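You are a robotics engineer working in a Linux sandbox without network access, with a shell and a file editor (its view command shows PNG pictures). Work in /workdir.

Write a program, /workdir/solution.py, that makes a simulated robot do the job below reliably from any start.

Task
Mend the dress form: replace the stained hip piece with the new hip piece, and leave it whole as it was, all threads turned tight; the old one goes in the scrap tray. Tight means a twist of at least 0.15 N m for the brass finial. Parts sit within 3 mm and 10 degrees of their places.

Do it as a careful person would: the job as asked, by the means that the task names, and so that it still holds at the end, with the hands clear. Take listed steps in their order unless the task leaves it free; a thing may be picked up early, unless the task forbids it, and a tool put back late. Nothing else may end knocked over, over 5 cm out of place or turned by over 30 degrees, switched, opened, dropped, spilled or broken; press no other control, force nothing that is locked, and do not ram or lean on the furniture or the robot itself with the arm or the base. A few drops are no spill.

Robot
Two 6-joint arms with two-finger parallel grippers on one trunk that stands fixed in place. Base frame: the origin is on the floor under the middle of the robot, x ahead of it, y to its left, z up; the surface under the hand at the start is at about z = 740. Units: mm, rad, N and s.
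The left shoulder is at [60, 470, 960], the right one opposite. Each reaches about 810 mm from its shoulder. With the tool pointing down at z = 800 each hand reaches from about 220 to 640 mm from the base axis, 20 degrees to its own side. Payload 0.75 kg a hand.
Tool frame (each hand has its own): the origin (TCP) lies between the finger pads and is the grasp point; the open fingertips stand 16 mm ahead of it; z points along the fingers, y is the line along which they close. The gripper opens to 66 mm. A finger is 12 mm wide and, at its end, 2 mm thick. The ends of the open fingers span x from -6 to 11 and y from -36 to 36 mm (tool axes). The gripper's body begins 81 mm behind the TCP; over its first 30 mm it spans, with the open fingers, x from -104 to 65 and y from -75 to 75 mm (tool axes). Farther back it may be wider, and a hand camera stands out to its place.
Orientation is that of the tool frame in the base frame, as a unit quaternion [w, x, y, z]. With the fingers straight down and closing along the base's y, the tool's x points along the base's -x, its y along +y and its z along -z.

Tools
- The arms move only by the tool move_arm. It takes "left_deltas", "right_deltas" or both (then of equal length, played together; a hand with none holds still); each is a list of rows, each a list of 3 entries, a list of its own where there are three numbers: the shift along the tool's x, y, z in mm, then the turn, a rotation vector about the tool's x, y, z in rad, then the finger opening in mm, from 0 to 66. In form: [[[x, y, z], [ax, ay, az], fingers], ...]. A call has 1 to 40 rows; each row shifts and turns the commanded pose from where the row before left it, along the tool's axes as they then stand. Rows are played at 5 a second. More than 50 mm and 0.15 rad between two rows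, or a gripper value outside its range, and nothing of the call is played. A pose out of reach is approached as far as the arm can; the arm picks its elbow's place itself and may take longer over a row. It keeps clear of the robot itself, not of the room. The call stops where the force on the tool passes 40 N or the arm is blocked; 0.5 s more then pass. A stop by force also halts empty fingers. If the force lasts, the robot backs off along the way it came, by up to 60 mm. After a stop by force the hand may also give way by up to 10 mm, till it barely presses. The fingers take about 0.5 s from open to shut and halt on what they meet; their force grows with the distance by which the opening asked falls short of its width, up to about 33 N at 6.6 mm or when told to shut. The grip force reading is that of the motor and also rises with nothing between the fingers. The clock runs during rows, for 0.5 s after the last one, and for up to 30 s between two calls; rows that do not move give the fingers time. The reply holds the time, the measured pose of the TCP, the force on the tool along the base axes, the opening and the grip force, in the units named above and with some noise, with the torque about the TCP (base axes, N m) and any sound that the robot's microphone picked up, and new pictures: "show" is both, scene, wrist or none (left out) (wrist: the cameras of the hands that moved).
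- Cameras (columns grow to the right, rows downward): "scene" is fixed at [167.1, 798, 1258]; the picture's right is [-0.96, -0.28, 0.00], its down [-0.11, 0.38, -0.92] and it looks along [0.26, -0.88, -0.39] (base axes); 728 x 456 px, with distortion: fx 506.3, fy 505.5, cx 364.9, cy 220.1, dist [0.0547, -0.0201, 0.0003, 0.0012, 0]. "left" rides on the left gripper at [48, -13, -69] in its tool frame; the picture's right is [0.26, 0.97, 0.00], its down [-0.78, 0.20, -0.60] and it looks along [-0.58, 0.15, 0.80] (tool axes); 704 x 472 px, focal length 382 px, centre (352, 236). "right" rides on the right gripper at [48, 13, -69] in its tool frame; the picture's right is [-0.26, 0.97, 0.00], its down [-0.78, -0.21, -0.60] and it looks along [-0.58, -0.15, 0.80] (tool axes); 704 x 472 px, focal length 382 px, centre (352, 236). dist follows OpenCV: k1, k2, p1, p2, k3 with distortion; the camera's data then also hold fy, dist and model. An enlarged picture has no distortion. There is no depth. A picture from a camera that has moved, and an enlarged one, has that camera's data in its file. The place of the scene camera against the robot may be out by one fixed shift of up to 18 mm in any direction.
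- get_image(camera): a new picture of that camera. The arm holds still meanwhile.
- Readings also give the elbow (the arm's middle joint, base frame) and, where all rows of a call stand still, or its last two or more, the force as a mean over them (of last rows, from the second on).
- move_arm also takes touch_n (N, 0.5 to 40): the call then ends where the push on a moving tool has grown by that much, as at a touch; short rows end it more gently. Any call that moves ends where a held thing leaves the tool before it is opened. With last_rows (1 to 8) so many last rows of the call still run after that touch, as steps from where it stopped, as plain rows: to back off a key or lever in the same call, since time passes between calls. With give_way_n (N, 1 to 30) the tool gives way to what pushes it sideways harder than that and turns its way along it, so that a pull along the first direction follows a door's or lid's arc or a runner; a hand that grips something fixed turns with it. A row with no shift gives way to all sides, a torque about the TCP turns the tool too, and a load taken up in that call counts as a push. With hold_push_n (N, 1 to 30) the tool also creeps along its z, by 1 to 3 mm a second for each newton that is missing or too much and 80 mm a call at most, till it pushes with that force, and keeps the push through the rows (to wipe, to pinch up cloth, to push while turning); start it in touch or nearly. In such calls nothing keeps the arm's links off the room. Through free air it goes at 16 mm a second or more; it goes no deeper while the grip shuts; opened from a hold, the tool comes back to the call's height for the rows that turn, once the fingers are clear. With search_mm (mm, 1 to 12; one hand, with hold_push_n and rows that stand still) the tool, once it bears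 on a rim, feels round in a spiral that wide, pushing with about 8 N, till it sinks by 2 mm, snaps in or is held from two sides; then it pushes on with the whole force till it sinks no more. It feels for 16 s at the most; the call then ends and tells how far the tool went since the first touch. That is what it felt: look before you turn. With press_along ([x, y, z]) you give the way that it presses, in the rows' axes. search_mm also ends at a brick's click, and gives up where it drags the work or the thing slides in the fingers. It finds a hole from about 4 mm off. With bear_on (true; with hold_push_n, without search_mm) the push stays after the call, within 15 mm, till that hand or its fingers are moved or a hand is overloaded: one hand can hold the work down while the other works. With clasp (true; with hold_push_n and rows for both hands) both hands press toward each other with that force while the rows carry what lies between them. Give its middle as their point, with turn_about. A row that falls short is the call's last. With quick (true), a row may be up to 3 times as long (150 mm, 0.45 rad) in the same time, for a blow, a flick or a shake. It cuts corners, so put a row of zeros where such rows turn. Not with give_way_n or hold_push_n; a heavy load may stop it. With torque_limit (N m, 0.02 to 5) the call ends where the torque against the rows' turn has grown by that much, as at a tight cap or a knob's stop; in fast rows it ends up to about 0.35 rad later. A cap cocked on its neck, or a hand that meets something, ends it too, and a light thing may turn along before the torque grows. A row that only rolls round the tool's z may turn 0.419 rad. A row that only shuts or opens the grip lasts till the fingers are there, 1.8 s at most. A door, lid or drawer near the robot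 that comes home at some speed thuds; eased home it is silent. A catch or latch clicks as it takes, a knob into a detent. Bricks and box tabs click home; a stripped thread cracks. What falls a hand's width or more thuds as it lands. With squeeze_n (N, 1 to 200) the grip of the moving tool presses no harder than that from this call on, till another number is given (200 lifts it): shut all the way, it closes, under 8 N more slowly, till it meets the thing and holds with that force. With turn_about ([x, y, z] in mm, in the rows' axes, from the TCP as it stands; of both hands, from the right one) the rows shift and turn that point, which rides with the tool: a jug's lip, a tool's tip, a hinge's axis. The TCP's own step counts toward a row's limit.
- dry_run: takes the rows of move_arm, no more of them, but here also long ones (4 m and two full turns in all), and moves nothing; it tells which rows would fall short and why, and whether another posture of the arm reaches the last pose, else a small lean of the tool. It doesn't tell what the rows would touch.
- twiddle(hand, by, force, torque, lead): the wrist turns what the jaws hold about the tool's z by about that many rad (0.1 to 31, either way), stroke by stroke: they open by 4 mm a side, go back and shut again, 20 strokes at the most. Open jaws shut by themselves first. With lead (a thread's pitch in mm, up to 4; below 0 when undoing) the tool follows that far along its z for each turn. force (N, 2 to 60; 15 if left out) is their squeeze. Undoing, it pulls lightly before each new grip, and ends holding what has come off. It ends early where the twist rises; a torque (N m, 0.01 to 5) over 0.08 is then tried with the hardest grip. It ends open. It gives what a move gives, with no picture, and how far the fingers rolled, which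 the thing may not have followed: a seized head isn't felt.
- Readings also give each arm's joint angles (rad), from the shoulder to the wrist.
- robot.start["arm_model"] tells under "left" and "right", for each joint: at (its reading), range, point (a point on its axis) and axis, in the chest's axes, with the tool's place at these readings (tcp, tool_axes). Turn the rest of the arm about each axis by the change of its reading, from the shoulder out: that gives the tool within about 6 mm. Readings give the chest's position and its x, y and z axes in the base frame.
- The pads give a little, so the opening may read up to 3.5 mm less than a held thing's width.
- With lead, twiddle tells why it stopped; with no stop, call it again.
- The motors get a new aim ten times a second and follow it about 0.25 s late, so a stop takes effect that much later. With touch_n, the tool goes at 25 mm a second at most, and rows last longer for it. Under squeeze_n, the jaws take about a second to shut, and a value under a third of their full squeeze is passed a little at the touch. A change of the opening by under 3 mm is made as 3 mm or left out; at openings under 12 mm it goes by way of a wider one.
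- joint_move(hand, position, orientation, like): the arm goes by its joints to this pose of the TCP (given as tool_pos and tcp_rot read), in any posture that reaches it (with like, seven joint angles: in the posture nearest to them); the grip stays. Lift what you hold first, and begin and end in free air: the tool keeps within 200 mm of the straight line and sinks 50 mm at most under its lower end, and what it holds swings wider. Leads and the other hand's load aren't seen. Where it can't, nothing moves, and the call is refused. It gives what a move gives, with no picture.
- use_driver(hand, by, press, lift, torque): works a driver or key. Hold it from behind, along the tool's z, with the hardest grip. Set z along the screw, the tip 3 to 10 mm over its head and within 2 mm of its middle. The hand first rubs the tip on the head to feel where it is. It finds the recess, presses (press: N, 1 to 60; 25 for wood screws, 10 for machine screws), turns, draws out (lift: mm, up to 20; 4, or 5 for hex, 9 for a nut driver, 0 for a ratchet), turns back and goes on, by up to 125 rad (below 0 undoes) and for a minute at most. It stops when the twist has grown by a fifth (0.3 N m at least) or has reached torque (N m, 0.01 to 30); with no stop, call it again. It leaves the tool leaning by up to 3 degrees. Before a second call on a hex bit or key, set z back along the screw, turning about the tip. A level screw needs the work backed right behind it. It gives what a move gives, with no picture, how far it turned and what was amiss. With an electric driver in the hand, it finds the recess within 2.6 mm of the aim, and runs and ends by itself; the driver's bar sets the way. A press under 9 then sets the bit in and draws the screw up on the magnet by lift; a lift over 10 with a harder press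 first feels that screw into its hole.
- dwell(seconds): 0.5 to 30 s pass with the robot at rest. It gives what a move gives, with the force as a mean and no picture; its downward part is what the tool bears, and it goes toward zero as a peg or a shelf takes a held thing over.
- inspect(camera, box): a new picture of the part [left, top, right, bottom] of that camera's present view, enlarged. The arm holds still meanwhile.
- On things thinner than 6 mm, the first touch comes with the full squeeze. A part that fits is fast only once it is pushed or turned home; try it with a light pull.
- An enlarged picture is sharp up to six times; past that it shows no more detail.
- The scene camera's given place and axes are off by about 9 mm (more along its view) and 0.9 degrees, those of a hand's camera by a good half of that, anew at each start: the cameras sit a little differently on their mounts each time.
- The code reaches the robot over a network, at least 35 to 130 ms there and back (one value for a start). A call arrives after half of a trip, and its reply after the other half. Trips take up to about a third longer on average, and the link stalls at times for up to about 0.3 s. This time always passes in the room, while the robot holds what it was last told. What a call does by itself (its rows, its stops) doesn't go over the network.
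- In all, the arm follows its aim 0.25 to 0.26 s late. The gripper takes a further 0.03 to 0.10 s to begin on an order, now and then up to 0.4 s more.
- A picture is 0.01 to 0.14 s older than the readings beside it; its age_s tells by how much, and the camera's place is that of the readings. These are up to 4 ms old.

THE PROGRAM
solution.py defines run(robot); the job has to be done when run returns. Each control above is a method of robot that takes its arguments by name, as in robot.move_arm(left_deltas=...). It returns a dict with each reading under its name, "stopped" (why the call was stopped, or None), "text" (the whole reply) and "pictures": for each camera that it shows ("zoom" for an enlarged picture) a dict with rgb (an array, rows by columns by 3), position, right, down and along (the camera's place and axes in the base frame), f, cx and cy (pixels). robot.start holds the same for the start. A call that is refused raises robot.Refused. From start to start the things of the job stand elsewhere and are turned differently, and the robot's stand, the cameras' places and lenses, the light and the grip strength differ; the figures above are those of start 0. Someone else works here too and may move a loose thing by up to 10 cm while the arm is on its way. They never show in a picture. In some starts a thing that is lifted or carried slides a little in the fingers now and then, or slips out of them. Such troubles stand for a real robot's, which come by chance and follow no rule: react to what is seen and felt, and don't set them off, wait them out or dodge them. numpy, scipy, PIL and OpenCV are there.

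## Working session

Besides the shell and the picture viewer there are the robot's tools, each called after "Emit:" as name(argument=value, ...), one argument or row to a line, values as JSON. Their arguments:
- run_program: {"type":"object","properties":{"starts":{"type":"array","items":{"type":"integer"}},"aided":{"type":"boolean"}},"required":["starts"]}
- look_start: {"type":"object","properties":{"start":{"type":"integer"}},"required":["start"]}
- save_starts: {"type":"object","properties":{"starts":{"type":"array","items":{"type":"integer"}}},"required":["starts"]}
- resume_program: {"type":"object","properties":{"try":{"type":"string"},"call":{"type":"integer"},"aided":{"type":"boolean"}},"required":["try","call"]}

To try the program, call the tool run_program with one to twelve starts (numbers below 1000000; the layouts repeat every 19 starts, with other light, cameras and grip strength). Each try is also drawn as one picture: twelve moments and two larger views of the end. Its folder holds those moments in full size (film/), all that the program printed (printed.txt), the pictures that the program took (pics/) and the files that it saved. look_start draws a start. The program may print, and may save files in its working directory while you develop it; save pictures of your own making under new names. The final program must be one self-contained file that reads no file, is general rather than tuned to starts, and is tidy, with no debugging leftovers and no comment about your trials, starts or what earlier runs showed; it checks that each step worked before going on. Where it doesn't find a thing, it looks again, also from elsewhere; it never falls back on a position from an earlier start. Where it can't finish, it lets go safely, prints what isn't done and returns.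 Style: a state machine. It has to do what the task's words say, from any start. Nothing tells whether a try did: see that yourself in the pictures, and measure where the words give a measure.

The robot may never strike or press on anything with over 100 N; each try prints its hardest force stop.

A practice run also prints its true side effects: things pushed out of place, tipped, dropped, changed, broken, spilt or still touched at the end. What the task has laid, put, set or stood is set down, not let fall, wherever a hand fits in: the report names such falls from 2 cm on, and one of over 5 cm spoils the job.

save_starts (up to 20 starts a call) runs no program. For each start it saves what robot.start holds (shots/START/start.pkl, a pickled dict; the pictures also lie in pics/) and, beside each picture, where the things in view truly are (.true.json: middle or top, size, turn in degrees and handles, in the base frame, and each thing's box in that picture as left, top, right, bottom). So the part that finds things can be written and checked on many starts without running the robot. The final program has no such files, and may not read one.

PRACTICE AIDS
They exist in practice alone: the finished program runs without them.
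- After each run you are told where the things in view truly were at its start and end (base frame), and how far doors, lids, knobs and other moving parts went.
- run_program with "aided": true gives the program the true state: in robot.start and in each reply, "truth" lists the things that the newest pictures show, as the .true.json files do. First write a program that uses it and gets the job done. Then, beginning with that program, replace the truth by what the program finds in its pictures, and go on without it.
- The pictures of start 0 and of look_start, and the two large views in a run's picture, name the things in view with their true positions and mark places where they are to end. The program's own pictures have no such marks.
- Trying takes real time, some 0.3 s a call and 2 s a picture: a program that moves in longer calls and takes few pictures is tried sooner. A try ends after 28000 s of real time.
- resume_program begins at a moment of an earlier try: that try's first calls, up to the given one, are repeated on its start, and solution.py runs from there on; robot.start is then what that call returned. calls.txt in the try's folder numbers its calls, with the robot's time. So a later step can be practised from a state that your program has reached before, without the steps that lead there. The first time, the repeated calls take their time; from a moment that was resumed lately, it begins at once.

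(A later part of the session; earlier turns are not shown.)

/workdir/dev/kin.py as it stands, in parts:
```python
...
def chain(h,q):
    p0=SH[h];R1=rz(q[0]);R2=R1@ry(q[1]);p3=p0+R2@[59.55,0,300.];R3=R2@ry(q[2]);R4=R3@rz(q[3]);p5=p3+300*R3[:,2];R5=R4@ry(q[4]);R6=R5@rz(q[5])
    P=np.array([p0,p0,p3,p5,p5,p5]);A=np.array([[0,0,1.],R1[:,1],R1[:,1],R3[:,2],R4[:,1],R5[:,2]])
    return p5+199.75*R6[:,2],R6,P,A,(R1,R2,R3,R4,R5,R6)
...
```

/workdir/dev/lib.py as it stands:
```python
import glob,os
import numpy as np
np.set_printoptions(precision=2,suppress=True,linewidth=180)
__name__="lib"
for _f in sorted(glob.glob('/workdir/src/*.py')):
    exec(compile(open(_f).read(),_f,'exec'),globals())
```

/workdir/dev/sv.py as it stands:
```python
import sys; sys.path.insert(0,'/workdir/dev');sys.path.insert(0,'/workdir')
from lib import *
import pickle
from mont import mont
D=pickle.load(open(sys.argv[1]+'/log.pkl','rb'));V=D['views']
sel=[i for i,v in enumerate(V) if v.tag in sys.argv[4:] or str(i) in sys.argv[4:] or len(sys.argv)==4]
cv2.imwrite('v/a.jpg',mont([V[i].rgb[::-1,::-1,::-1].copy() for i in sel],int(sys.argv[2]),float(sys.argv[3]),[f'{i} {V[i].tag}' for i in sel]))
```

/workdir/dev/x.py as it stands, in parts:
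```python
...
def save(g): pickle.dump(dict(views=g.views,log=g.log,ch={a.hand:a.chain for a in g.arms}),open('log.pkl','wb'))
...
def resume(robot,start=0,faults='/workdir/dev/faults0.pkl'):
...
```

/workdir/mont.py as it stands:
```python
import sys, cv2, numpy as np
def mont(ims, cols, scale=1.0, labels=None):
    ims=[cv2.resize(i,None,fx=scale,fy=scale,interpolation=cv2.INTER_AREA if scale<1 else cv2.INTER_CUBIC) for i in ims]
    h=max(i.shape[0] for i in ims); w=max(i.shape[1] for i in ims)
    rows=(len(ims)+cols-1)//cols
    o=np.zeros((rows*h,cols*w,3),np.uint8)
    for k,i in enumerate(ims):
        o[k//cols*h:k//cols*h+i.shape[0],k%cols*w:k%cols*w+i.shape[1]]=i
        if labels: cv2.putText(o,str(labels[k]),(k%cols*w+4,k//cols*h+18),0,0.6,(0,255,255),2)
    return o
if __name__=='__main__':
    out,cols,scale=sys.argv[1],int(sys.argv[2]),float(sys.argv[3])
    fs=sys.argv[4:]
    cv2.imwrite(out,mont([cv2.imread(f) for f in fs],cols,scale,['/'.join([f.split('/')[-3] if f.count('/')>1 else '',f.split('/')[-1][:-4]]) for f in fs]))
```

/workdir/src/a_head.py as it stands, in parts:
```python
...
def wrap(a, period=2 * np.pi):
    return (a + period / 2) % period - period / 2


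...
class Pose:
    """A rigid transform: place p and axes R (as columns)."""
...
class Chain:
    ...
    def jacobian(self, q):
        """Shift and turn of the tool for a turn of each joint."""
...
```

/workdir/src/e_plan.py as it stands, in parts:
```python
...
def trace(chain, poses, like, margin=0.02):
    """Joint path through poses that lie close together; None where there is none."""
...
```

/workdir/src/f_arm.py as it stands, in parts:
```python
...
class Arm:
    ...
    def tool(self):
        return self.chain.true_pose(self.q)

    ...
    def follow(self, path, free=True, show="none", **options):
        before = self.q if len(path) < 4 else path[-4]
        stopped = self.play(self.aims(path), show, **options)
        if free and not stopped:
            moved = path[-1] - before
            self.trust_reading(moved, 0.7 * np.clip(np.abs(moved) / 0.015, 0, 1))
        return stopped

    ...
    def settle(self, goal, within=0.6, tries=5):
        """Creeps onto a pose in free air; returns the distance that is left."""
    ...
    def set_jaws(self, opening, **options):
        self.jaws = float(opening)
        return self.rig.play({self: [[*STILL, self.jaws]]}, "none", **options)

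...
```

Emit:
resume_program(
  try="017_start0",
  call=299,
  aided=true,
)

```text
start 0: the program ran to its end; ended at 564 s after 50 calls; force stops 0; side effects: form neck is still touched; form finial is still touched; picture: runs/019_start0/film.png
truly, at the start (base frame, mm): dress form stand middle [465.0, 86.0, 851.0], turned -110.0 degrees; new hip piece middle [253.0, 279.0, 783.0], turned -70.0 degrees; bust piece middle [463.0, 86.0, 894.0], turned -110.0 degrees; oak neck ring middle [465.0, 86.0, 943.0], turned -110.0 degrees; brass finial middle [465.0, 86.0, 964.0], turned -110.0 degrees; stained hip piece middle [465.0, 86.0, 819.0], turned -110.0 degrees; form scrap top [357.0, -320.0, 744.0], turned -91.0 degrees; spare part board middle [293.0, 277.0, 746.0], turned -68.0 degrees; scrap tray middle [357.0, -320.0, 757.0], turned -91.0 degrees
truly, at the end (base frame, mm): dress form stand middle [460.0, 84.0, 851.0], turned -158.0 degrees; new hip piece middle [253.0, 279.0, 783.0], turned -70.0 degrees; bust piece middle [459.0, 86.0, 895.0], turned -159.0 degrees; oak neck ring middle [460.0, 85.0, 944.0], turned -80.0 degrees; brass finial middle [459.0, 86.0, 964.0], turned -176.0 degrees; stained hip piece middle [460.0, 83.0, 820.0], turned -158.0 degrees; form scrap top [357.0, -320.0, 744.0], turned -91.0 degrees; dress form leaflet middle [669.0, 122.0, 873.0], turned -92.0 degrees; spare part board middle [293.0, 277.0, 746.0], turned -68.0 degrees; scrap tray middle [357.0, -320.0, 757.0], turned -91.0 degrees
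rel10 ring79 23.8 
2 z972.7 Fz3 lag16 t6 -0.20 Tz 0.27 st-135 rel10 ring79 23.8 
-4 z972.5 Fz2 lag19 t6 -0.28 Tz 0.27 st-135 rel10 ring79 23.9 
-10 z972.2 Fz3 lag6 t6 -0.12 Tz 0.16 st-135 rel10 ring79 23.6 
-16 z971.6 Fz3 lag8 t6 -0.04 Tz 0.07 st-135 rel10 ring79 23.4 
-22 z971.5 Fz2 lag20 t6 -0.29 Tz 0.33 st-135 rel10 ring79 23.3 
-28 z971.3 Fz3 lag20 t6 -0.32 Tz 0.37 st-139 rel10 ring79 23.4 
-34 z971.5 Fz2 lag20 t6 -0.38 Tz 0.38 st-141 rel9 ring79 23.4 

-28 z971.3 Fz0 lag-12 t6 0.15 Tz -0.20 st-141 rel9 ring79 23.3 
-22 z971.1 Fz2 lag-18 t6 0.34 Tz -0.39 st-141 rel9 ring79 23.4 
-16 z971.1 Fz2 lag-13 t6 0.29 Tz -0.32 st-141 rel9 ring79 23.5 
-10 z971.0 Fz1 lag-14 t6 0.20 Tz -0.23 st-141 rel10 ring79 23.6 
-4 z970.8 Fz1 lag-12 t6 0.14 Tz -0.16 st-141 rel10 ring79 23.4 
2 z970.0 Fz1 lag-13 t6 0.18 Tz -0.21 st-141 rel10 ring79 23.2 
8 z969.8 Fz-1 lag-15 t6 0.20 Tz -0.25 st-141 rel10 ring79 23.1 
14 z967.5 Fz0 lag-18 t6 0.24 Tz -0.28 st-141 rel10 ring79 21.7 
20 z967.3 Fz1 lag-11 t6 0.22 Tz -0.23 st-140 rel10 ring79 21.7 
26 z967.5 Fz-1 lag-9 t6 0.16 Tz -0.19 st-140 rel16 ring79 21.6 
32 z967.5 Fz-0 lag-12 t6 0.15 Tz -0.18 st-140 rel22 ring79 21.6 
38 z967.6 Fz-0 lag-9 t6 0.16 Tz -0.17 st-140 rel28 ring79 21.6 
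44 z967.7 Fz0 lag-12 t6 0.18 Tz -0.20 st-139 rel33 ring79 21.6 
50 z968.0 Fz1 lag-14 t6 0.22 Tz -0.19 st-139 rel39 ring79 21.6 

45 z967.9 Fz2 lag11 t6 -0.19 Tz 0.20 st-139 rel34 ring79 21.6 
40 z967.8 Fz2 lag12 t6 -0.16 Tz 0.19 st-139 rel29 ring79 21.6 
35 z967.5 Fz-1 lag13 t6 -0.24 Tz 0.21 st-140 rel26 ring79 21.6 
30 z967.4 Fz2 lag15 t6 -0.14 Tz 0.17 st-142 rel23 ring79 21.6 
25 z967.4 Fz1 lag12 t6 -0.13 Tz 0.19 st-144 rel20 ring79 21.6 
20 z967.4 Fz1 lag19 t6 -0.22 Tz 0.25 st-145 rel16 ring78 21.6 
15 z967.6 Fz1 lag17 t6 -0.26 Tz 0.23 st-149 rel15 ring79 21.6 
10 z967.5 Fz0 lag13 t6 -0.25 Tz 0.26 st-150 rel11 ring79 21.6 
5 z967.7 Fz1 lag17 t6 -0.22 Tz 0.23 st-150 rel7 ring79 21.6 
0 z968.1 Fz1 lag15 t6 -0.22 Tz 0.22 st-150 rel6 ring79 21.4 
-5 z968.1 Fz1 lag14 t6 -0.19 Tz 0.21 st-150 rel5 ring79 21.1 
-10 z968.3 Fz1 lag17 t6 -0.25 Tz 0.28 st-150 rel2 ring79 21.0 
-15 z968.4 Fz1 lag16 t6 -0.25 Tz 0.27 st-150 rel-3 ring78 21.0 
-20 z968.5 Fz1 lag15 t6 -0.26 Tz 0.29 st-150 rel-7 ring78 21.0 
-25 z968.2 Fz1 lag17 t6 -0.23 Tz 0.25 st-151 rel-11 ring79 21.0 
-30 z968.5 Fz0 lag16 t6 -0.28 Tz 0.27 st-151 rel-15 ring79 21.0 
-35 z968.2 Fz0 lag9 t6 -0.11 Tz 0.18 st-154 rel-17 ring78 20.9 
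-40 z967.9 Fz-0 lag6 t6 -0.03 Tz 0.10 st-158 rel-18 ring78 20.9
```

```bash
cd /workdir; cat > solution.py <<'E'
import sys; sys.path.insert(0,'/workdir/dev')
from x import *
def run(robot):
    robot,g=resume(robot)
    try: job(robot,g)
    finally: save(g)
def job(robot,g):
    L,R=g.arms
    F=np.array([468.3,86.4,0.])
    def at(az,z): return Pose(F+[0,0,z],aim(az,70))
    def tr(n,k='yaw'): 
        t=[t for t in g.reply.get('truth',[]) if n in t['name']]
        return t[0][k] if t else np.nan
    def swing(a0,a1,z0,z1,step=7,say=True,**k):
        n=int(abs(a1-a0)/step)+1
        p=trace(L.chain,[at(a0+(a1-a0)*i/n,z0+(z1-z0)*i/n) for i in range(1,n+1)],L.q)
        st=L.follow(p,**k);e=L.tool.to(at(a1,z1))
        tau=L.chain.jacobian(L.q).T@np.r_[L.force*1e-3,L.torque]
        if say: print(a1,'z%.0f'%(L.tool.p[2]),'l%.0f'%(1e3*(L.command-L.q)[5]),'t%.0f T%.0f'%(-100*tau[5],100*L.torque[2]),'s%.0f r%.0f'%(tr('stand'),tr('finial')-tr('stand')),L.opening,st or '',*[v for k,v in g.reply.items() if 'sound' in k or 'heard' in k],end='|')
    z=975.5
    def regrip(a,b):
        L.set_jaws(36);swing(a,b,z,z,step=8,say=False);L.settle(at(b,z),within=0.7,tries=3);L.set_jaws(0,squeeze_n=200);print('\nshut',L.opening,tr('stand','centre'))
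    regrip(-113,-30);swing(-30,-75,z,z,free=False)
    regrip(-75,27);a=27
    for d,n in ((-6,22),(0,0),(-6,8),(6,22)):
        if n==0: regrip(a,-40);a=-40
        for i in range(n):
            swing(a,a+d,z,z,step=3.1,free=False);a+=d;g.log.append((L.command.copy(),L.q.copy(),g.reply))
            if a>45 or abs(tr('stand')+115)>14 and d<0 and n>10: break
        print()
E
```

```text
(no output)
```

Emit:
resume_program(
  try="015_start0",
  call=273,
  aided=true,
)

```text
start 0: the program ran to its end; ended at 547 s after 70 calls; force stops 0; side effects: form finial is still touched; picture: runs/020_start0/film.png
truly, at the start (base frame, mm): dress form stand middle [465.0, 86.0, 851.0], turned -110.0 degrees; new hip piece middle [253.0, 279.0, 783.0], turned -70.0 degrees; bust piece middle [463.0, 86.0, 894.0], turned -110.0 degrees; oak neck ring middle [465.0, 86.0, 943.0], turned -110.0 degrees; brass finial middle [465.0, 86.0, 964.0], turned -110.0 degrees; stained hip piece middle [465.0, 86.0, 819.0], turned -110.0 degrees; form scrap top [357.0, -320.0, 744.0], turned -91.0 degrees; spare part board middle [293.0, 277.0, 746.0], turned -68.0 degrees; scrap tray middle [357.0, -320.0, 757.0], turned -91.0 degrees
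truly, at the end (base frame, mm): dress form stand middle [468.0, 85.0, 851.0], turned -129.0 degrees; new hip piece middle [253.0, 279.0, 783.0], turned -70.0 degrees; bust piece middle [466.0, 86.0, 894.0], turned -129.0 degrees; oak neck ring middle [468.0, 85.0, 943.0], turned -105.0 degrees; brass finial middle [468.0, 85.0, 964.0], turned 27.0 degrees; stained hip piece middle [468.0, 85.0, 819.0], turned -129.0 degrees; form scrap top [357.0, -320.0, 744.0], turned -91.0 degrees; dress form leaflet middle [669.0, 122.0, 873.0], turned -92.0 degrees; spare part board middle [293.0, 277.0, 746.0], turned -68.0 degrees; scrap tray middle [357.0, -320.0, 757.0], turned -91.0 degrees

shut 23.9 [470.0, 86.0, 851.0]
-75 z974 l5 t0 T6 s-117 r94 23.9 |
shut 23.6 [468.0, 85.0, 851.0]
21 z975 l12 t14 T9 s-117 r88 23.6 |15 z975 l10 t11 T8 s-117 r82 23.6 |9 z975 l9 t4 T6 s-117 r76 23.6 |3 z974 l12 t9 T9 s-117 r70 23.6 |-3 z974 l7 t2 T8 s-117 r64 23.6 |-9 z975 l7 t7 T9 s-117 r58 23.6 |-15 z975 l8 t15 T10 s-117 r53 23.6 |-21 z974 l10 t8 T14 s-117 r47 23.6 |-27 z974 l9 t13 T19 s-117 r41 23.6 |-33 z974 l12 t17 T20 s-117 r37 23.8 |-39 z974 l17 t29 T31 s-117 r34 23.8 |-45 z974 l11 t17 T24 s-118 r32 23.9 |-51 z974 l11 t17 T23 s-122 r31 23.9 |-57 z974 l12 t25 T30 s-123 r31 24.1 |-63 z974 l13 t27 T32 s-123 r31 24.2 |-69 z974 l13 t20 T25 s-123 r31 24.1 |-75 z974 l9 t14 T17 s-123 r31 23.8 |-81 z974 l13 t27 T32 s-123 r31 23.8 |-87 z974 l10 t15 T23 s-125 r30 23.8 |-93 z974 l17 t29 T34 s-130 r30 23.9 |

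shut 24.0 [469.0, 89.0, 851.0]

-46 z975 l16 t14 T18 s-134 r30 24.0 |-52 z975 l15 t26 T27 s-134 r30 23.9 |-58 z975 l14 t19 T23 s-134 r30 23.8 |-64 z975 l13 t27 T26 s-134 r29 23.9 |-70 z975 l20 t28 T32 s-134 r29 24.1 |-76 z975 l19 t19 T25 s-134 r29 24.2 |-82 z975 l18 t22 T24 s-134 r29 24.1 |-88 z975 l13 t11 T16 s-134 r29 23.8 |
-82 z975 l-15 t-29 T-36 s-131 r30 23.9 |-76 z975 l-17 t-25 T-29 s-129 r33 23.9 |-70 z975 l-12 t-16 T-21 s-129 r40 23.9 |-64 z975 l-13 t-12 T-14 s-129 r46 23.9 |-58 z975 l-9 t-11 T-9 s-129 r52 23.9 |-52 z975 l-11 t-13 T-10 s-129 r58 23.9 |-46 z975 l-4 t1 T-5 s-129 r64 23.9 |-40 z975 l-6 t1 T-2 s-129 r70 23.9 |-34 z975 l-8 t-3 T-5 s-129 r76 23.9 |-28 z975 l-2 t-1 T-2 s-129 r82 23.9 |-22 z975 l-6 t-3 T-4 s-129 r88 23.8 |-16 z975 l-5 t-1 T-5 s-129 r95 23.8 |-10 z975 l-3 t-2 T-7 s-129 r101 23.8 |-4 z975 l-4 t0 T-6 s-129 r107 23.8 |2 z975 l1 t-5 T-6 s-129 r114 23.8 |8 z975 l1 t-7 T-5 s-129 r119 23.8 |14 z975 l-1 t-4 T-9 s-129 r126 23.8 |20 z975 l-2 t-11 T-7 s-129 r132 23.8 |26 z975 l-1 t-7 T-5 s-129 r138 23.8 |32 z975 l1 t-8 T-9 s-129 r144 23.8 |38 z975 l-0 t-10 T-7 s-129 r150 23.8 |44 z975 l1 t-7 T-9 s-129 r156 23.8 |
```

```bash
cd /workdir; cat > dev/t_log.py <<'E'
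from dv import *
for r in sys.argv[1:]:
    D=pickle.load(open(glob.glob(f'/workdir/runs/{r}_*/log.pkl')[0],'rb'))
    print(r)
    for c,q,rep in D['log']:
        T={t['name'].split()[-1] if 'piece' not in t['name'] else t['name'].split()[0]:t for t in rep.get('truth',[])}
        s=T['stand']['yaw']
        print('s%.0f f%.0f r%.0f b%.0f T%.2f z%.1f'%(s,wrap(T['finial']['yaw']-s,360),wrap(T['ring']['yaw']-s,360),T['bust']['yaw']-s,rep['left_wrist_torque'][2],rep['left_tool_pos'][2]),end=' | ')
    print()
print(T['finial'],T['ring'])
E
python3 dev/t_log.py 015 017 020 | cut -c1-2600
```

```text
015
s-112 f-94 r24 b0 T0.07 z966.7 | s-112 f-98 r24 b0 T0.07 z966.8 | s-112 f-103 r24 b0 T0.07 z967.0 | s-112 f-108 r24 b0 T0.11 z967.2 | s-112 f-113 r24 b0 T0.09 z967.5 | s-112 f-118 r24 b0 T0.07 z967.9 | s-112 f-123 r24 b0 T0.06 z968.2 | s-112 f-127 r24 b0 T0.07 z968.6 | s-113 f-131 r25 b0 T0.07 z968.9 | s-113 f-136 r24 b0 T0.02 z969.1 | s-113 f-141 r24 b0 T0.05 z969.4 | s-113 f-146 r24 b0 T0.07 z969.7 | s-113 f-151 r24 b0 T0.09 z970.1 | s-113 f-155 r24 b0 T0.10 z970.4 | s-113 f-161 r24 b0 T0.06 z970.7 | s-113 f-166 r24 b0 T0.06 z971.1 | s-114 f-169 r24 b0 T0.01 z971.4 | s-114 f-174 r24 b0 T0.08 z971.6 | s-114 f-179 r24 b0 T0.08 z971.9 | s-114 f176 r24 b0 T0.04 z972.1 | s-114 f171 r24 b0 T0.05 z972.4 | s-114 f166 r24 b0 T0.06 z972.6 | s-114 f161 r24 b0 T0.06 z973.0 | s-114 f156 r24 b0 T0.06 z973.0 | s-114 f151 r24 b0 T0.08 z973.2 | s-114 f146 r24 b0 T0.02 z973.4 | s-115 f142 r24 b0 T0.09 z973.3 | s-115 f137 r24 b0 T0.05 z973.4 | 
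017
s-115 f57 r79 b0 T0.12 z971.3 | s-115 f47 r79 b0 T0.18 z971.8 | s-115 f37 r79 b0 T0.22 z972.6 | s-115 f34 r79 b0 T0.23 z972.9 | s-115 f29 r78 b-1 T0.16 z970.9 | s-116 f20 r79 b0 T0.18 z971.1 | s-116 f10 r79 b0 T0.21 z971.1 | s-122 f10 r79 b0 T0.32 z966.7 | s-123 f10 r79 b0 T0.24 z967.4 | s-123 f10 r79 b0 T0.11 z967.8 | s-125 f10 r79 b0 T0.33 z968.1 | s-133 f10 r79 b0 T0.31 z968.9 | 
020
s-117 f88 r24 b0 T0.09 z971.6 | s-117 f82 r24 b0 T0.08 z971.7 | s-117 f76 r24 b0 T0.06 z971.9 | s-117 f70 r24 b0 T0.09 z972.0 | s-117 f64 r24 b0 T0.08 z972.3 | s-117 f58 r24 b0 T0.09 z972.9 | s-117 f53 r24 b-1 T0.10 z973.3 | s-117 f47 r24 b-1 T0.14 z973.6 | s-117 f41 r24 b-1 T0.19 z974.0 | s-117 f37 r24 b-1 T0.20 z974.3 | s-117 f34 r24 b-1 T0.31 z974.7 | s-118 f32 r24 b0 T0.24 z975.2 | s-122 f31 r24 b-1 T0.23 z975.6 | s-123 f31 r24 b0 T0.30 z976.0 | s-123 f31 r24 b0 T0.32 z976.5 | s-123 f31 r24 b0 T0.25 z976.9 | s-123 f31 r24 b0 T0.17 z977.3 | s-123 f31 r24 b0 T0.32 z977.6 | s-125 f30 r24 b0 T0.23 z977.9 | s-130 f30 r24 b0 T0.34 z978.0 | s-134 f30 r24 b0 T0.18 z975.7 | s-134 f30 r24 b0 T0.27 z976.2 | s-134 f30 r24 b0 T0.23 z976.7 | s-134 f29 r23 b-1 T0.26 z977.1 | s-134 f29 r23 b-1 T0.32 z977.7 | s-134 f29 r23 b-1 T0.25 z978.0 | s-134 f29 r23 b-1 T0.24 z978.3 | s-134 f29 r23 b-1 T0.16 z978.5 | s-131 f30 r24 b0 T-0.36 z978.2 | s-129 f33 r24 b0 T-0.29 z978.2 | s-129 f40 r24 b0 T-0.21 z977.8 | s-129 f46 r24 b0 T-0.14 z977.4 | s-129 f52 r24 b0 T-0.09 z977.0 | s-129 f58 r24 b0 T-0.10 z976.6 | s-129 f64 r24 b0 T-0.05 z976.1 | s-129 f70 r24 b0 T-0.02 z975.7 | s-129 f76 r24 b0 T-0.05 z975.2 | s-129 f82 r24 b0 T-0.02 z974.8 | s-129 f88 r24 b0 T-0.04 z974.4 | s-129 f95 r24 b0 T-0.05 z973.9 | s-129 f101 r24 b0 T-0.07 z973.5 | s-129 f107 r24 b0 T-0.06 z973.0 | s-129 f114 r24 b0 T-0.06 z972.7 | s-129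 f119 r24 b0 T-0.05 z972.3 | s-129 f126 r24 b0 T-0.09 z972.1 | s-129 f132 r24 b0 T-0.07 z972.0 | s-129 f138 r24 b0 T-0.05 z971.8 | s-129 f144 r24 b0 T-0.09 z971.8 | s-129 f150 r24 b0 T-0.07 z971.8 | s-129 f156 r24 b0 T-0.09 z971.7 | 
{'name': 'brass finial', 'centre': [468.0, 85.0, 964.0], 'size': [25.0, 25.0, 32.0], 'yaw': 27.0, 'tilt': 0, 'foot_top_z': [948.0, 980.0]} {'name': 'oak neck ring', 'centre': [468.0, 85.0, 943.0], 'size': [31.0, 31.0, 10.0], 'yaw': -105.0, 'tilt': 0, 'foot_top_z': [938.0, 948.0]}
```

```bash
cd /workdir
cat dev/t_servo.py; cat runs/016_start0/solution.py; python3 dev/t_servo.py | cut -c1-170 | head -70; sed -n 1,40p runs/007_start0/solution.py
```

```text
import sys; sys.path.insert(0,'/workdir/dev');sys.path.insert(0,'/workdir')
from lib import *
import pickle
D=pickle.load(open('runs/016_start0/log.pkl','rb'));G=D['log']
im=np.full((1200,1500,3),255,np.uint8)
for k,(ic,iq,h) in enumerate(((1,2,'left'),(3,4,'right'))):
    C=np.array([g[ic] for g in G]);Q=np.array([g[iq] for g in G]);ch=D['ch'][h]
    for j in range(6):
        c=(C[:,j]-C[0,j])*1e3;q=(Q[:,j]-ch.sag(Q[0])[j]-C[0,j])*1e3
        x=k*750+10+np.arange(len(c))*7;y0=j*200+130
        cv2.polylines(im,[np.int32(np.c_[x,y0-4*c])],False,(0,0,255));cv2.polylines(im,[np.int32(np.c_[x,y0-4*q])],False,(0,0,0))
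        for a,b in zip(x,y0-4*q): cv2.circle(im,(int(a),int(b)),2,(0,0,0),-1)
cv2.imwrite('v/b.png',im)
import sys; sys.path.insert(0,'/workdir/dev')
from x import *
def run(robot):
    g=setup(robot,pickle.load(open('/workdir/dev/faults0.pkl','rb')))
    try: job(robot,g)
    finally: save(g)
def job(robot,g):
    L,R=g.arms
    N=np.array([253,279,785.])
    go(R,Pose([400,-200,1000],aim(20,70)),1)
    for az,dist,dz in ((-120,110,130),(-70,130,120),(-20,60,150),(130,90,160),(180,110,140),(-160,130,100),(90,120,130)):
        try: peek(L,N,az,dist,dz);keep(g,L.close_up(N,110),'new');keep(g,L.look(),'neww')
        except ValueError: print('no',az)
    go(L,Pose([350,200,1050],aim(-40,70)),1)
    go(L,Pose([440,130,1030],aim(-43,70)),1)
    seq=[1]*22+[-1]*30+[0]*4+[2]*12+[-2]*12+[0]*3+[12,1,1,1,-20,-1,-1,-1,20,0,0,-20,0,0,20,-20,20,-20]
    for s in seq:
        L.rig.play({L:L.rows([L.command+s*1e-3]),R:R.rows([R.command+s*1e-3])},'none')
        g.log.append((g.reply['time_s'],L.command.copy(),L.q.copy(),R.command.copy(),R.q.copy()))
    # pictures of the right hand from the left camera
    for k,(P,az,dz) in enumerate([(Pose([350,-60,1050],aim(0,0)),-90,0),(Pose([350,-60,1050],aim(0,0,90)),-90,0),(Pose([350,-60,1050],aim(0,0,-90)),-90,0)]):
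        go(R,P)
        X=P([0,0,-60])
        peek(L,X,az,330,dz);v=keep(g,L.close_up(X,230),'hand');v.other=R.tool
        v=keep(g,L.close_up(P([0,0,-25]),110),'finger');v.other=R.tool
        v=keep(g,L.look(),'arm');v.other=R.tool;v.oq=R.q
import sys; sys.path.insert(0,'/workdir/dev')
from rig0 import *
def run(robot):
    g=Rig1(robot,pickle.load(open('/workdir/dev/faults0.pkl','rb')))
    try: job(robot,g)
    finally: g.save()
def job(robot,g):
    F=np.array([465,86,0.])
    g.go('right',Pose([300,-300,1100],aim(40,60)))
    for h,az in (('right',70),('right',25),('left',-20),('left',-60),('left',-100)):
        g.peek(h,F+[0,0,870],az,260,40,tag='form')
        g.zoom_at(h,F+[0,0,905],115,'bust');g.zoom_at(h,F+[0,0,800],135,'hip');g.zoom_at(h,F+[0,0,960],55,'finial')
        if az==25: g.go('right',Pose([350,-200,950],aim(70,30)))
    g.go('left',Pose([420,250,1050],aim(-60,60)))
    R=aim(-43,86)
    g.go('left',Pose(F+[0,0,1010],aim(-43,75)));g.look('left','above')
    g.op['left']=50
    g.glide('left',Pose(F+[0,0,975],R));g.settle('left',Pose(F+[0,0,975],R))
    g.peek('right',F+[0,0,960],60,200,10,tag='obs');g.zoom_at('right',F+[0,0,965],70,'open')
    g.grip('left',0,squeeze_n=20);g.zoom_at('right',F+[0,0,965],70,'shut');g.look('left','shut');g.truth()
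    for i in range(3):
        r=g.note(robot.twiddle(hand='left',by=-3.14,force=30,lead=-1.5));show(r);print(g.tool('left').p)
        g.look('right');g.truth();g.zoom_at('right',F+[0,0,965],70,'tw')
```

View /workdir/v/b.png

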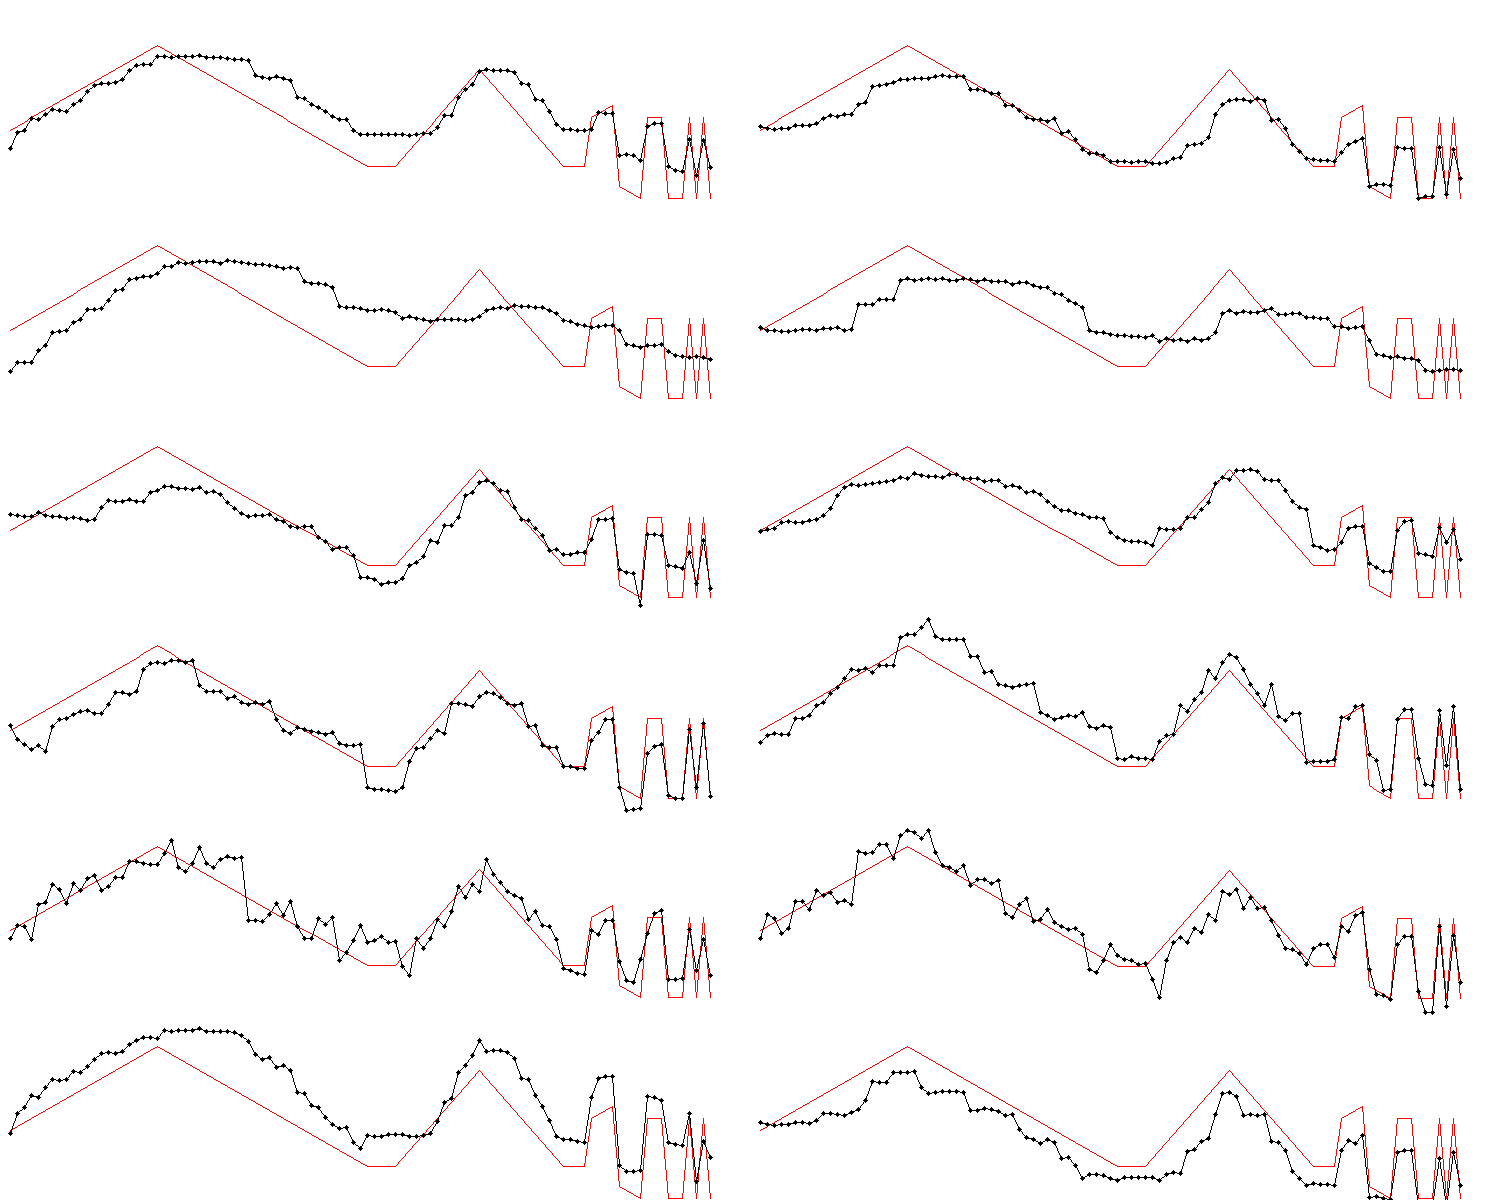

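```bash
cd /workdir; python3 dev/sv.py 007 4 0.55 form; python3 - <<'E'
import cv2,sys
sys.path.insert(0,'/workdir')
from mont import mont
import glob
ims=[cv2.imread(f) for s in (1,9,14,15) for f in sorted(glob.glob(f'/workdir/shots/{s}/pics/*.png'))]
cv2.imwrite('/workdir/v/c.jpg',mont(ims,3,0.7))
E
```

```text
Traceback (most recent call last):
  File "/workdir/dev/sv.py", line 5, in <module>
    D=pickle.load(open(sys.argv[1]+'/log.pkl','rb'));V=D['views']
                  ~~~~^^^^^^^^^^^^^^^^^^^^^^^^^^^^^
FileNotFoundError: [Errno 2] No such file or directory: '007/log.pkl'
```

View /workdir/v/c.jpg

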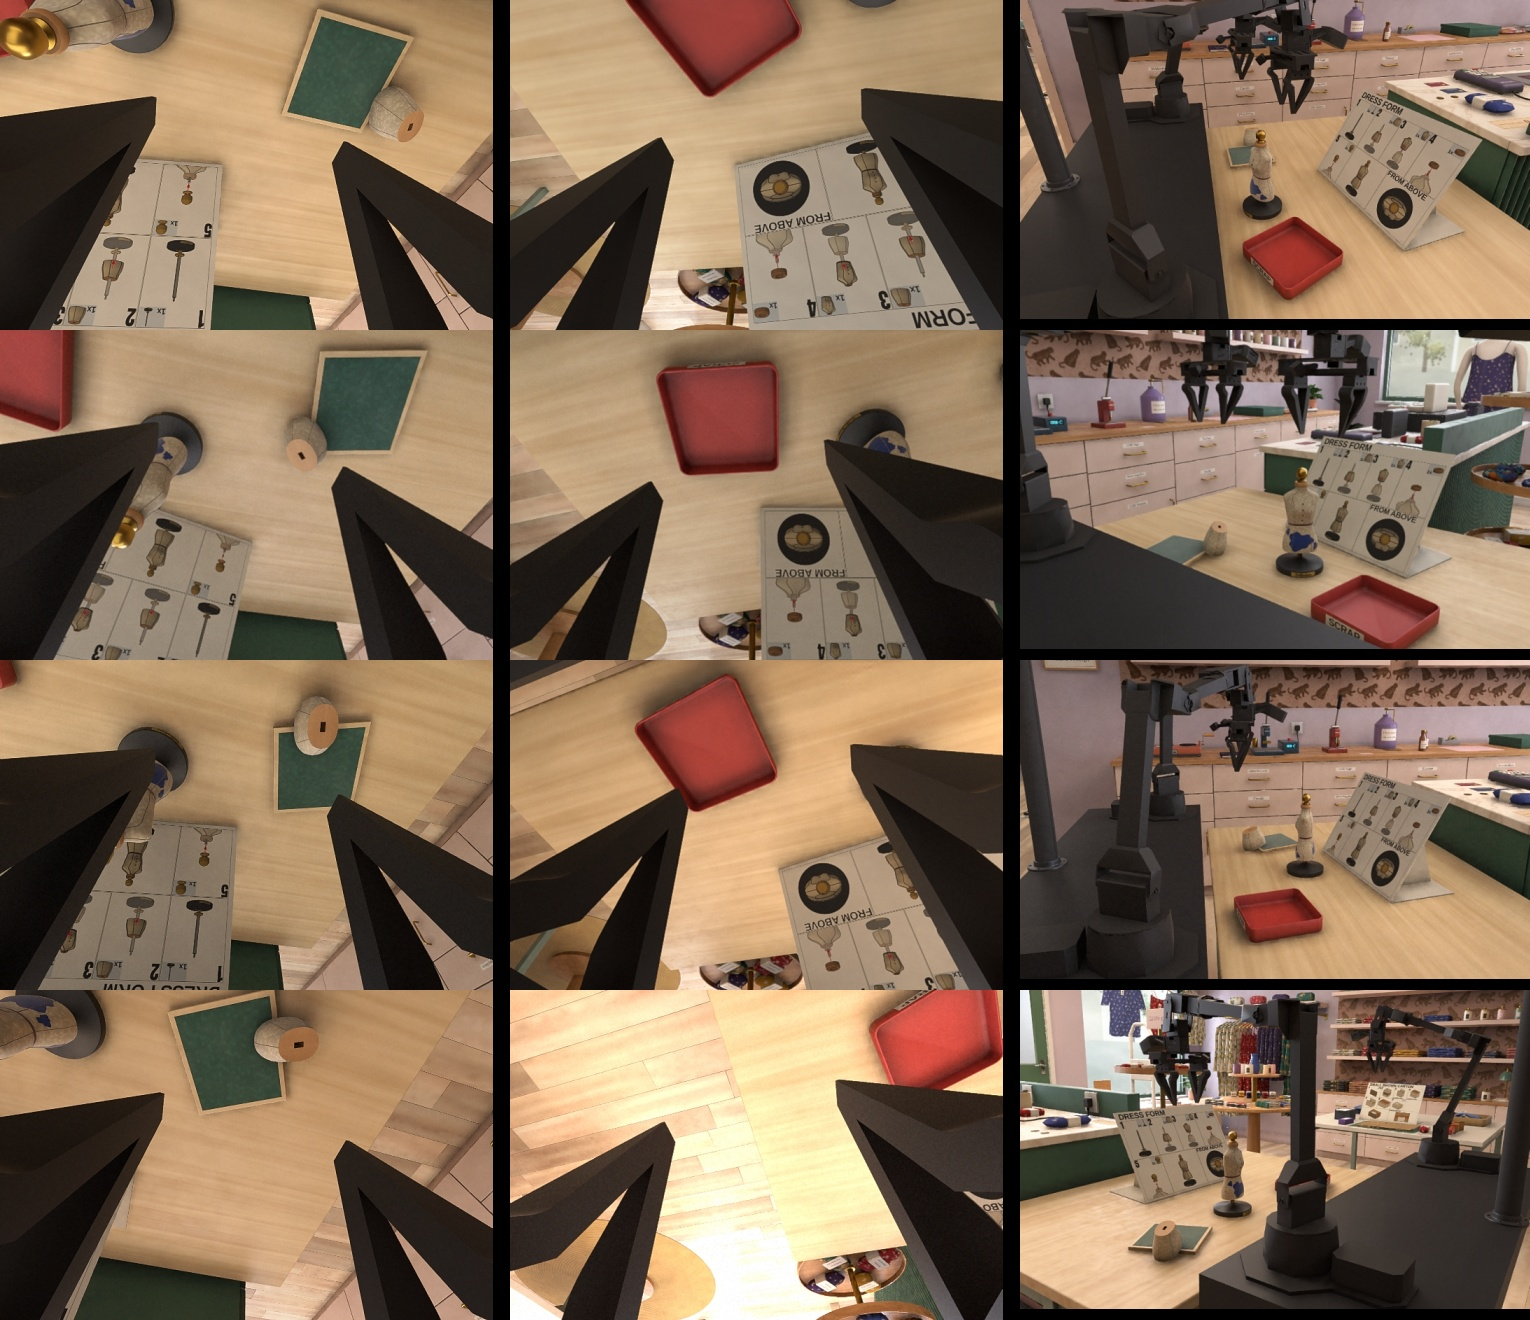

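```bash
cd /workdir; cat runs/013_start0/solution.py | sed -n 7,40p; cat runs/013_start0/printed.txt | cut -c1-150 | tail -22; cat runs/014_start0/solution.py | sed -n 7,40p; cat dev/t_ortho.py
```

```text
def job(robot,g):
    L,R=g.arms
    F=np.array([464.5,84,0.])
    L.set_jaws(66);gl(L,L.tool.raised(150),30)
    go(L,Pose([400,250,1040],aim(-40,60)),1)
    peek(L,F+[0,0,945],-40,80,130);keep(g,L.close_up(F+[0,0,940],45),'neck_top')
    peek(L,F+[0,0,900],-25,230,10);keep(g,L.look(),'obs')
    u=rot_z(np.radians(71))[:,0]
    G=Pose(F+[0,0,872],aim(71,25))
    go(R,G.shifted(-90*G.R[:,2]),None);gl(R,G,10);se(R,G);keep(g,L.close_up(F+[0,0,890],130),'b_open')
    R.set_jaws(0,squeeze_n=20);print(R.opening);keep(g,R.look(),'own_bust');truth(g,'bust','stand')
    for z in (40,80,130):
        gl(R,G.raised(z),6,free=False);keep(g,L.close_up(F+[0,0,880+z*0.8],150),'b_up');truth(g,'bust','stand')
    keep(g,R.look(),'own_bust')
    H=Pose(F+[0,0,1020],aim(71,25));gl(R,H)
    peek(L,F+[0,0,998],-25,150,-80);keep(g,L.close_up(F+[0,0,998],60),'b_under');keep(g,L.close_up(F+[0,0,998],25),'b_under')
    keep(g,L.look(),'obs')
    peek(L,F+[0,0,950],-19,170,0);keep(g,L.close_up(F+[0,0,950],35),'post')
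    peek(L,F+[0,0,850],-19,130,110);keep(g,L.close_up(F+[0,0,850],60),'hip_top')
    B=np.array([470,-120,0.])
    go(R,Pose(B+[0,0,1000],aim(50,25)),None)
    gl(R,Pose(B+[0,0,775],aim(50,25)),25);truth(g,'bust')
    gl(R,Pose(B+[0,0,759],aim(50,25)),3,free=False);truth(g,'bust')
    R.set_jaws(66);gl(R,R.tool.shifted(-70*R.tool.R[:,2]),15);keep(g,R.look(),'bust_down');truth(g,'bust')
    gl(R,R.tool.raised(100),25)
glide right [1.47 0.29 2.9 ] [ 0.09 -0.38 -0.13] F [-1.8 -2.3  1. ] None 338.4
settle right [-0.53  0.45 -0.38] [-0.02 -0.05  0.33] 3.7
44.1
   T dress for [465.0, 84.0, 851.0] -109.0 0; bust piec [463.0, 85.0, 894.0] -110.0 0;
glide right [ 3.4  -1.78  5.15] [ 0.22 -0.14 -0.46] F [ 0.5  2.2 -4.6] None 346.7
   T dress for [465.0, 84.0, 851.0] -109.0 0; bust piec [463.0, 84.0, 927.0] -110.0 0;
glide right [ 4.1  -1.36  5.9 ] [ 0.36 -0.44 -0.6 ] F [ 0.2  3.  -3.2] None 348.9
   T dress for [465.0, 84.0, 851.0] -109.0 0; bust piec [463.0, 84.0, 966.0] -110.0 0;
glide right [0.09 1.87 3.  ] [ 0.37 -0.26 -0.3 ] F [-0.2  0.3 -1.8] None 351.6
   T dress for [465.0, 84.0, 851.0] -109.0 0; bust piec [467.0, 80.0, 1019.0] -110.0 1;
glide right [0.46 0.89 4.04] [ 0.44 -0.56 -0.03] F [-0.1  0.7 -2.4] None 353.8
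go left [-0.95  0.3   2.38 -0.49 -1.17  0.18] [0.94 0.01 0.  ] [-0.98 -5.32  2.79  0.3   8.12  1.43] None 355.7
go left [-1.02  0.09  2.2  -1.34 -0.55  0.94] [-0.58 -0.27  1.39] [  0.86   4.45   1.74  12.34  -3.75 -15.62] None 358.8
go left [-0.84  0.32  1.65  0.13  0.8  -0.48] [  5.75  14.22 -13.04] [-24.69 -15.05 -14.09  -6.76 -10.04  19.29] None 362.3
go right [ 0.61  0.16  1.98 -1.08 -0.28  0.94] [-1.17  0.66 -2.14] [ -4.5   -1.14  -0.07  14.26  -8.99 -20.89] None 364.7
glide right [ 0.56 -0.36 -2.04] [-0.02 -0.07  0.05] F [-0.9 -2.1  1.7] None 367.5
   T bust piec [471.0, -120.0, 797.0] -131.0 2;
glide right [-0.78 -2.57 -7.8 ] [-0.82  0.37 -0.07] F [-9.  -6.2 15. ] None 369.4
   T bust piec [472.0, -119.0, 787.0] -131.0 1;
glide right [ 0.78 -3.02 -0.84] [-0.31  0.14 -0.21] F [ 0.4  1.5 -1.2] None 371.9
   T bust piec [472.0, -119.0, 784.0] -131.0 0;
glide right [ 0.93 -0.52 -1.57] [-0.    0.21 -0.27] F [-0.3  0.7 -1.6] None 374.3
def job(robot,g):
    L,R=g.arms
    F=np.array([464.5,84,0.])
    peek(L,F+[0,0,880],-25,230,30);keep(g,L.look(),'obs')
    G=Pose(F+[0,0,822],aim(71,28))
    go(R,G.shifted(-70*G.R[:,2]+[0,0,40]),-1);gl(R,G.shifted(-60*G.R[:,2]),10);gl(R,G,8);se(R,G);keep(g,L.close_up(F+[0,0,840],130),'h_open')
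    R.set_jaws(0,squeeze_n=20);print(R.opening);keep(g,R.look(),'own_hip');truth(g,'hip','stand')
    for z in (70,140,200):
        gl(R,G.raised(z),8,free=False);truth(g,'stained','stand')
    keep(g,R.look(),'own_hip');keep(g,L.look(),'obs')
    peek(L,F+[0,0,988],-25,160,-80);keep(g,L.close_up(F+[0,0,988],70),'h_under');keep(g,L.close_up(F+[0,0,988],25),'h_under')
    peek(L,F+[0,0,800],-25,200,70);keep(g,L.close_up(F+[0,0,775],110),'collar')
    T=np.array([356,-324,0.])
    go(R,Pose([400,-150,1020],aim(50,35)),None)
    go(R,Pose(T+[0,0,900],aim(30,55)),1)
    gl(R,Pose(T+[0,0,800],aim(30,55)),20);truth(g,'stained')
    keep(g,R.look(),'tray')
    gl(R,Pose(T+[0,0,786],aim(30,55)),3,free=False);truth(g,'stained')
    R.set_jaws(66);gl(R,R.tool.raised(100),15);keep(g,R.look(),'in_tray');truth(g,'stained','tray')
    N=np.array([253,279,785.])
    go(L,Pose([380,280,1000],aim(-40,60)),1)
    for az,dist,dz in ((-120,110,130),(-70,130,120),(-20,60,150),(130,90,160),(180,110,140)):
        try: peek(L,N,az,dist,dz);keep(g,L.close_up(N,110),'new')
        except ValueError: print('no',az)
    go(L,Pose([300,300,950],aim(-40,70)),1)
import sys; sys.path.insert(0,'/workdir/dev');sys.path.insert(0,'/workdir')
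from lib import *
import pickle
from mont import mont
def ortho(v,P,ax,ay,rx,ry,s,off=(0,0,0),grid=10,gamma=0.5):
    a,b=np.meshgrid(np.arange(rx[0],rx[1],1/s),np.arange(ry[1],ry[0],-1/s))
    X=P(a[...,None]*np.array(ax)+b[...,None]*np.array(ay)+off);u=v.project(X).astype(np.float32)
    im=cv2.remap(v.rgb[...,::-1].copy(),u[...,0],u[...,1],cv2.INTER_CUBIC);im=(255*(im/255.)**gamma).astype(np.uint8)
    o=im.copy()
    for g in np.arange(np.ceil(rx[0]/grid)*grid,rx[1],grid):
        x=int((g-rx[0])*s);cv2.line(o,(x,0),(x,9999),(0,255,255),1);
    for g in np.arange(np.ceil(ry[0]/grid)*grid,ry[1],grid):
        y=int((ry[1]-g)*s);cv2.line(o,(0,y),(9999,y),(0,255,255),1);
    im=cv2.addWeighted(im,0.75,o,0.25,0)
    for g in np.arange(np.ceil(rx[0]/grid/2)*grid*2,rx[1],grid*2): cv2.putText(im,'%g'%g,(int((g-rx[0])*s),12),0,0.4,(0,255,255))
    for g in np.arange(np.ceil(ry[0]/grid/2)*grid*2,ry[1],grid*2): cv2.putText(im,'%g'%g,(0,int((ry[1]-g)*s)),0,0.4,(0,255,255))
    return im
if __name__=='__main__' or sys.argv[0].endswith('t_ortho.py'):
    V=pickle.load(open('runs/016_start0/log.pkl','rb'))['views']
    v=V[15];print(v.other.inv()(v.camera.p),V[18].other.inv()(V[18].camera.p),V[21].other.inv()(V[21].camera.p))
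    s=np.sign(v.other.inv()(v.camera.p)[1])
    a=[ortho(V[15],v.other,(0,0,1),(1,0,0),(-120,30),(-55,55),5,(0,s*36,0)),ortho(V[18],V[18].other,(0,0,1),(0,1,0),(-120,30),(-55,55),5,(5,0,0)),
       ortho(V[14],v.other,(0,0,1),(1,0,0),(-260,40),(-120,100),2.5,(0,0,0),20),ortho(V[20],V[20].other,(0,0,1),(0,1,0),(-260,40),(-110,110),2.5,(0,0,0),20)]
    cv2.imwrite('v/a.jpg',np.vstack([np.hstack(a[:2]),np.hstack(a[2:])]))
```

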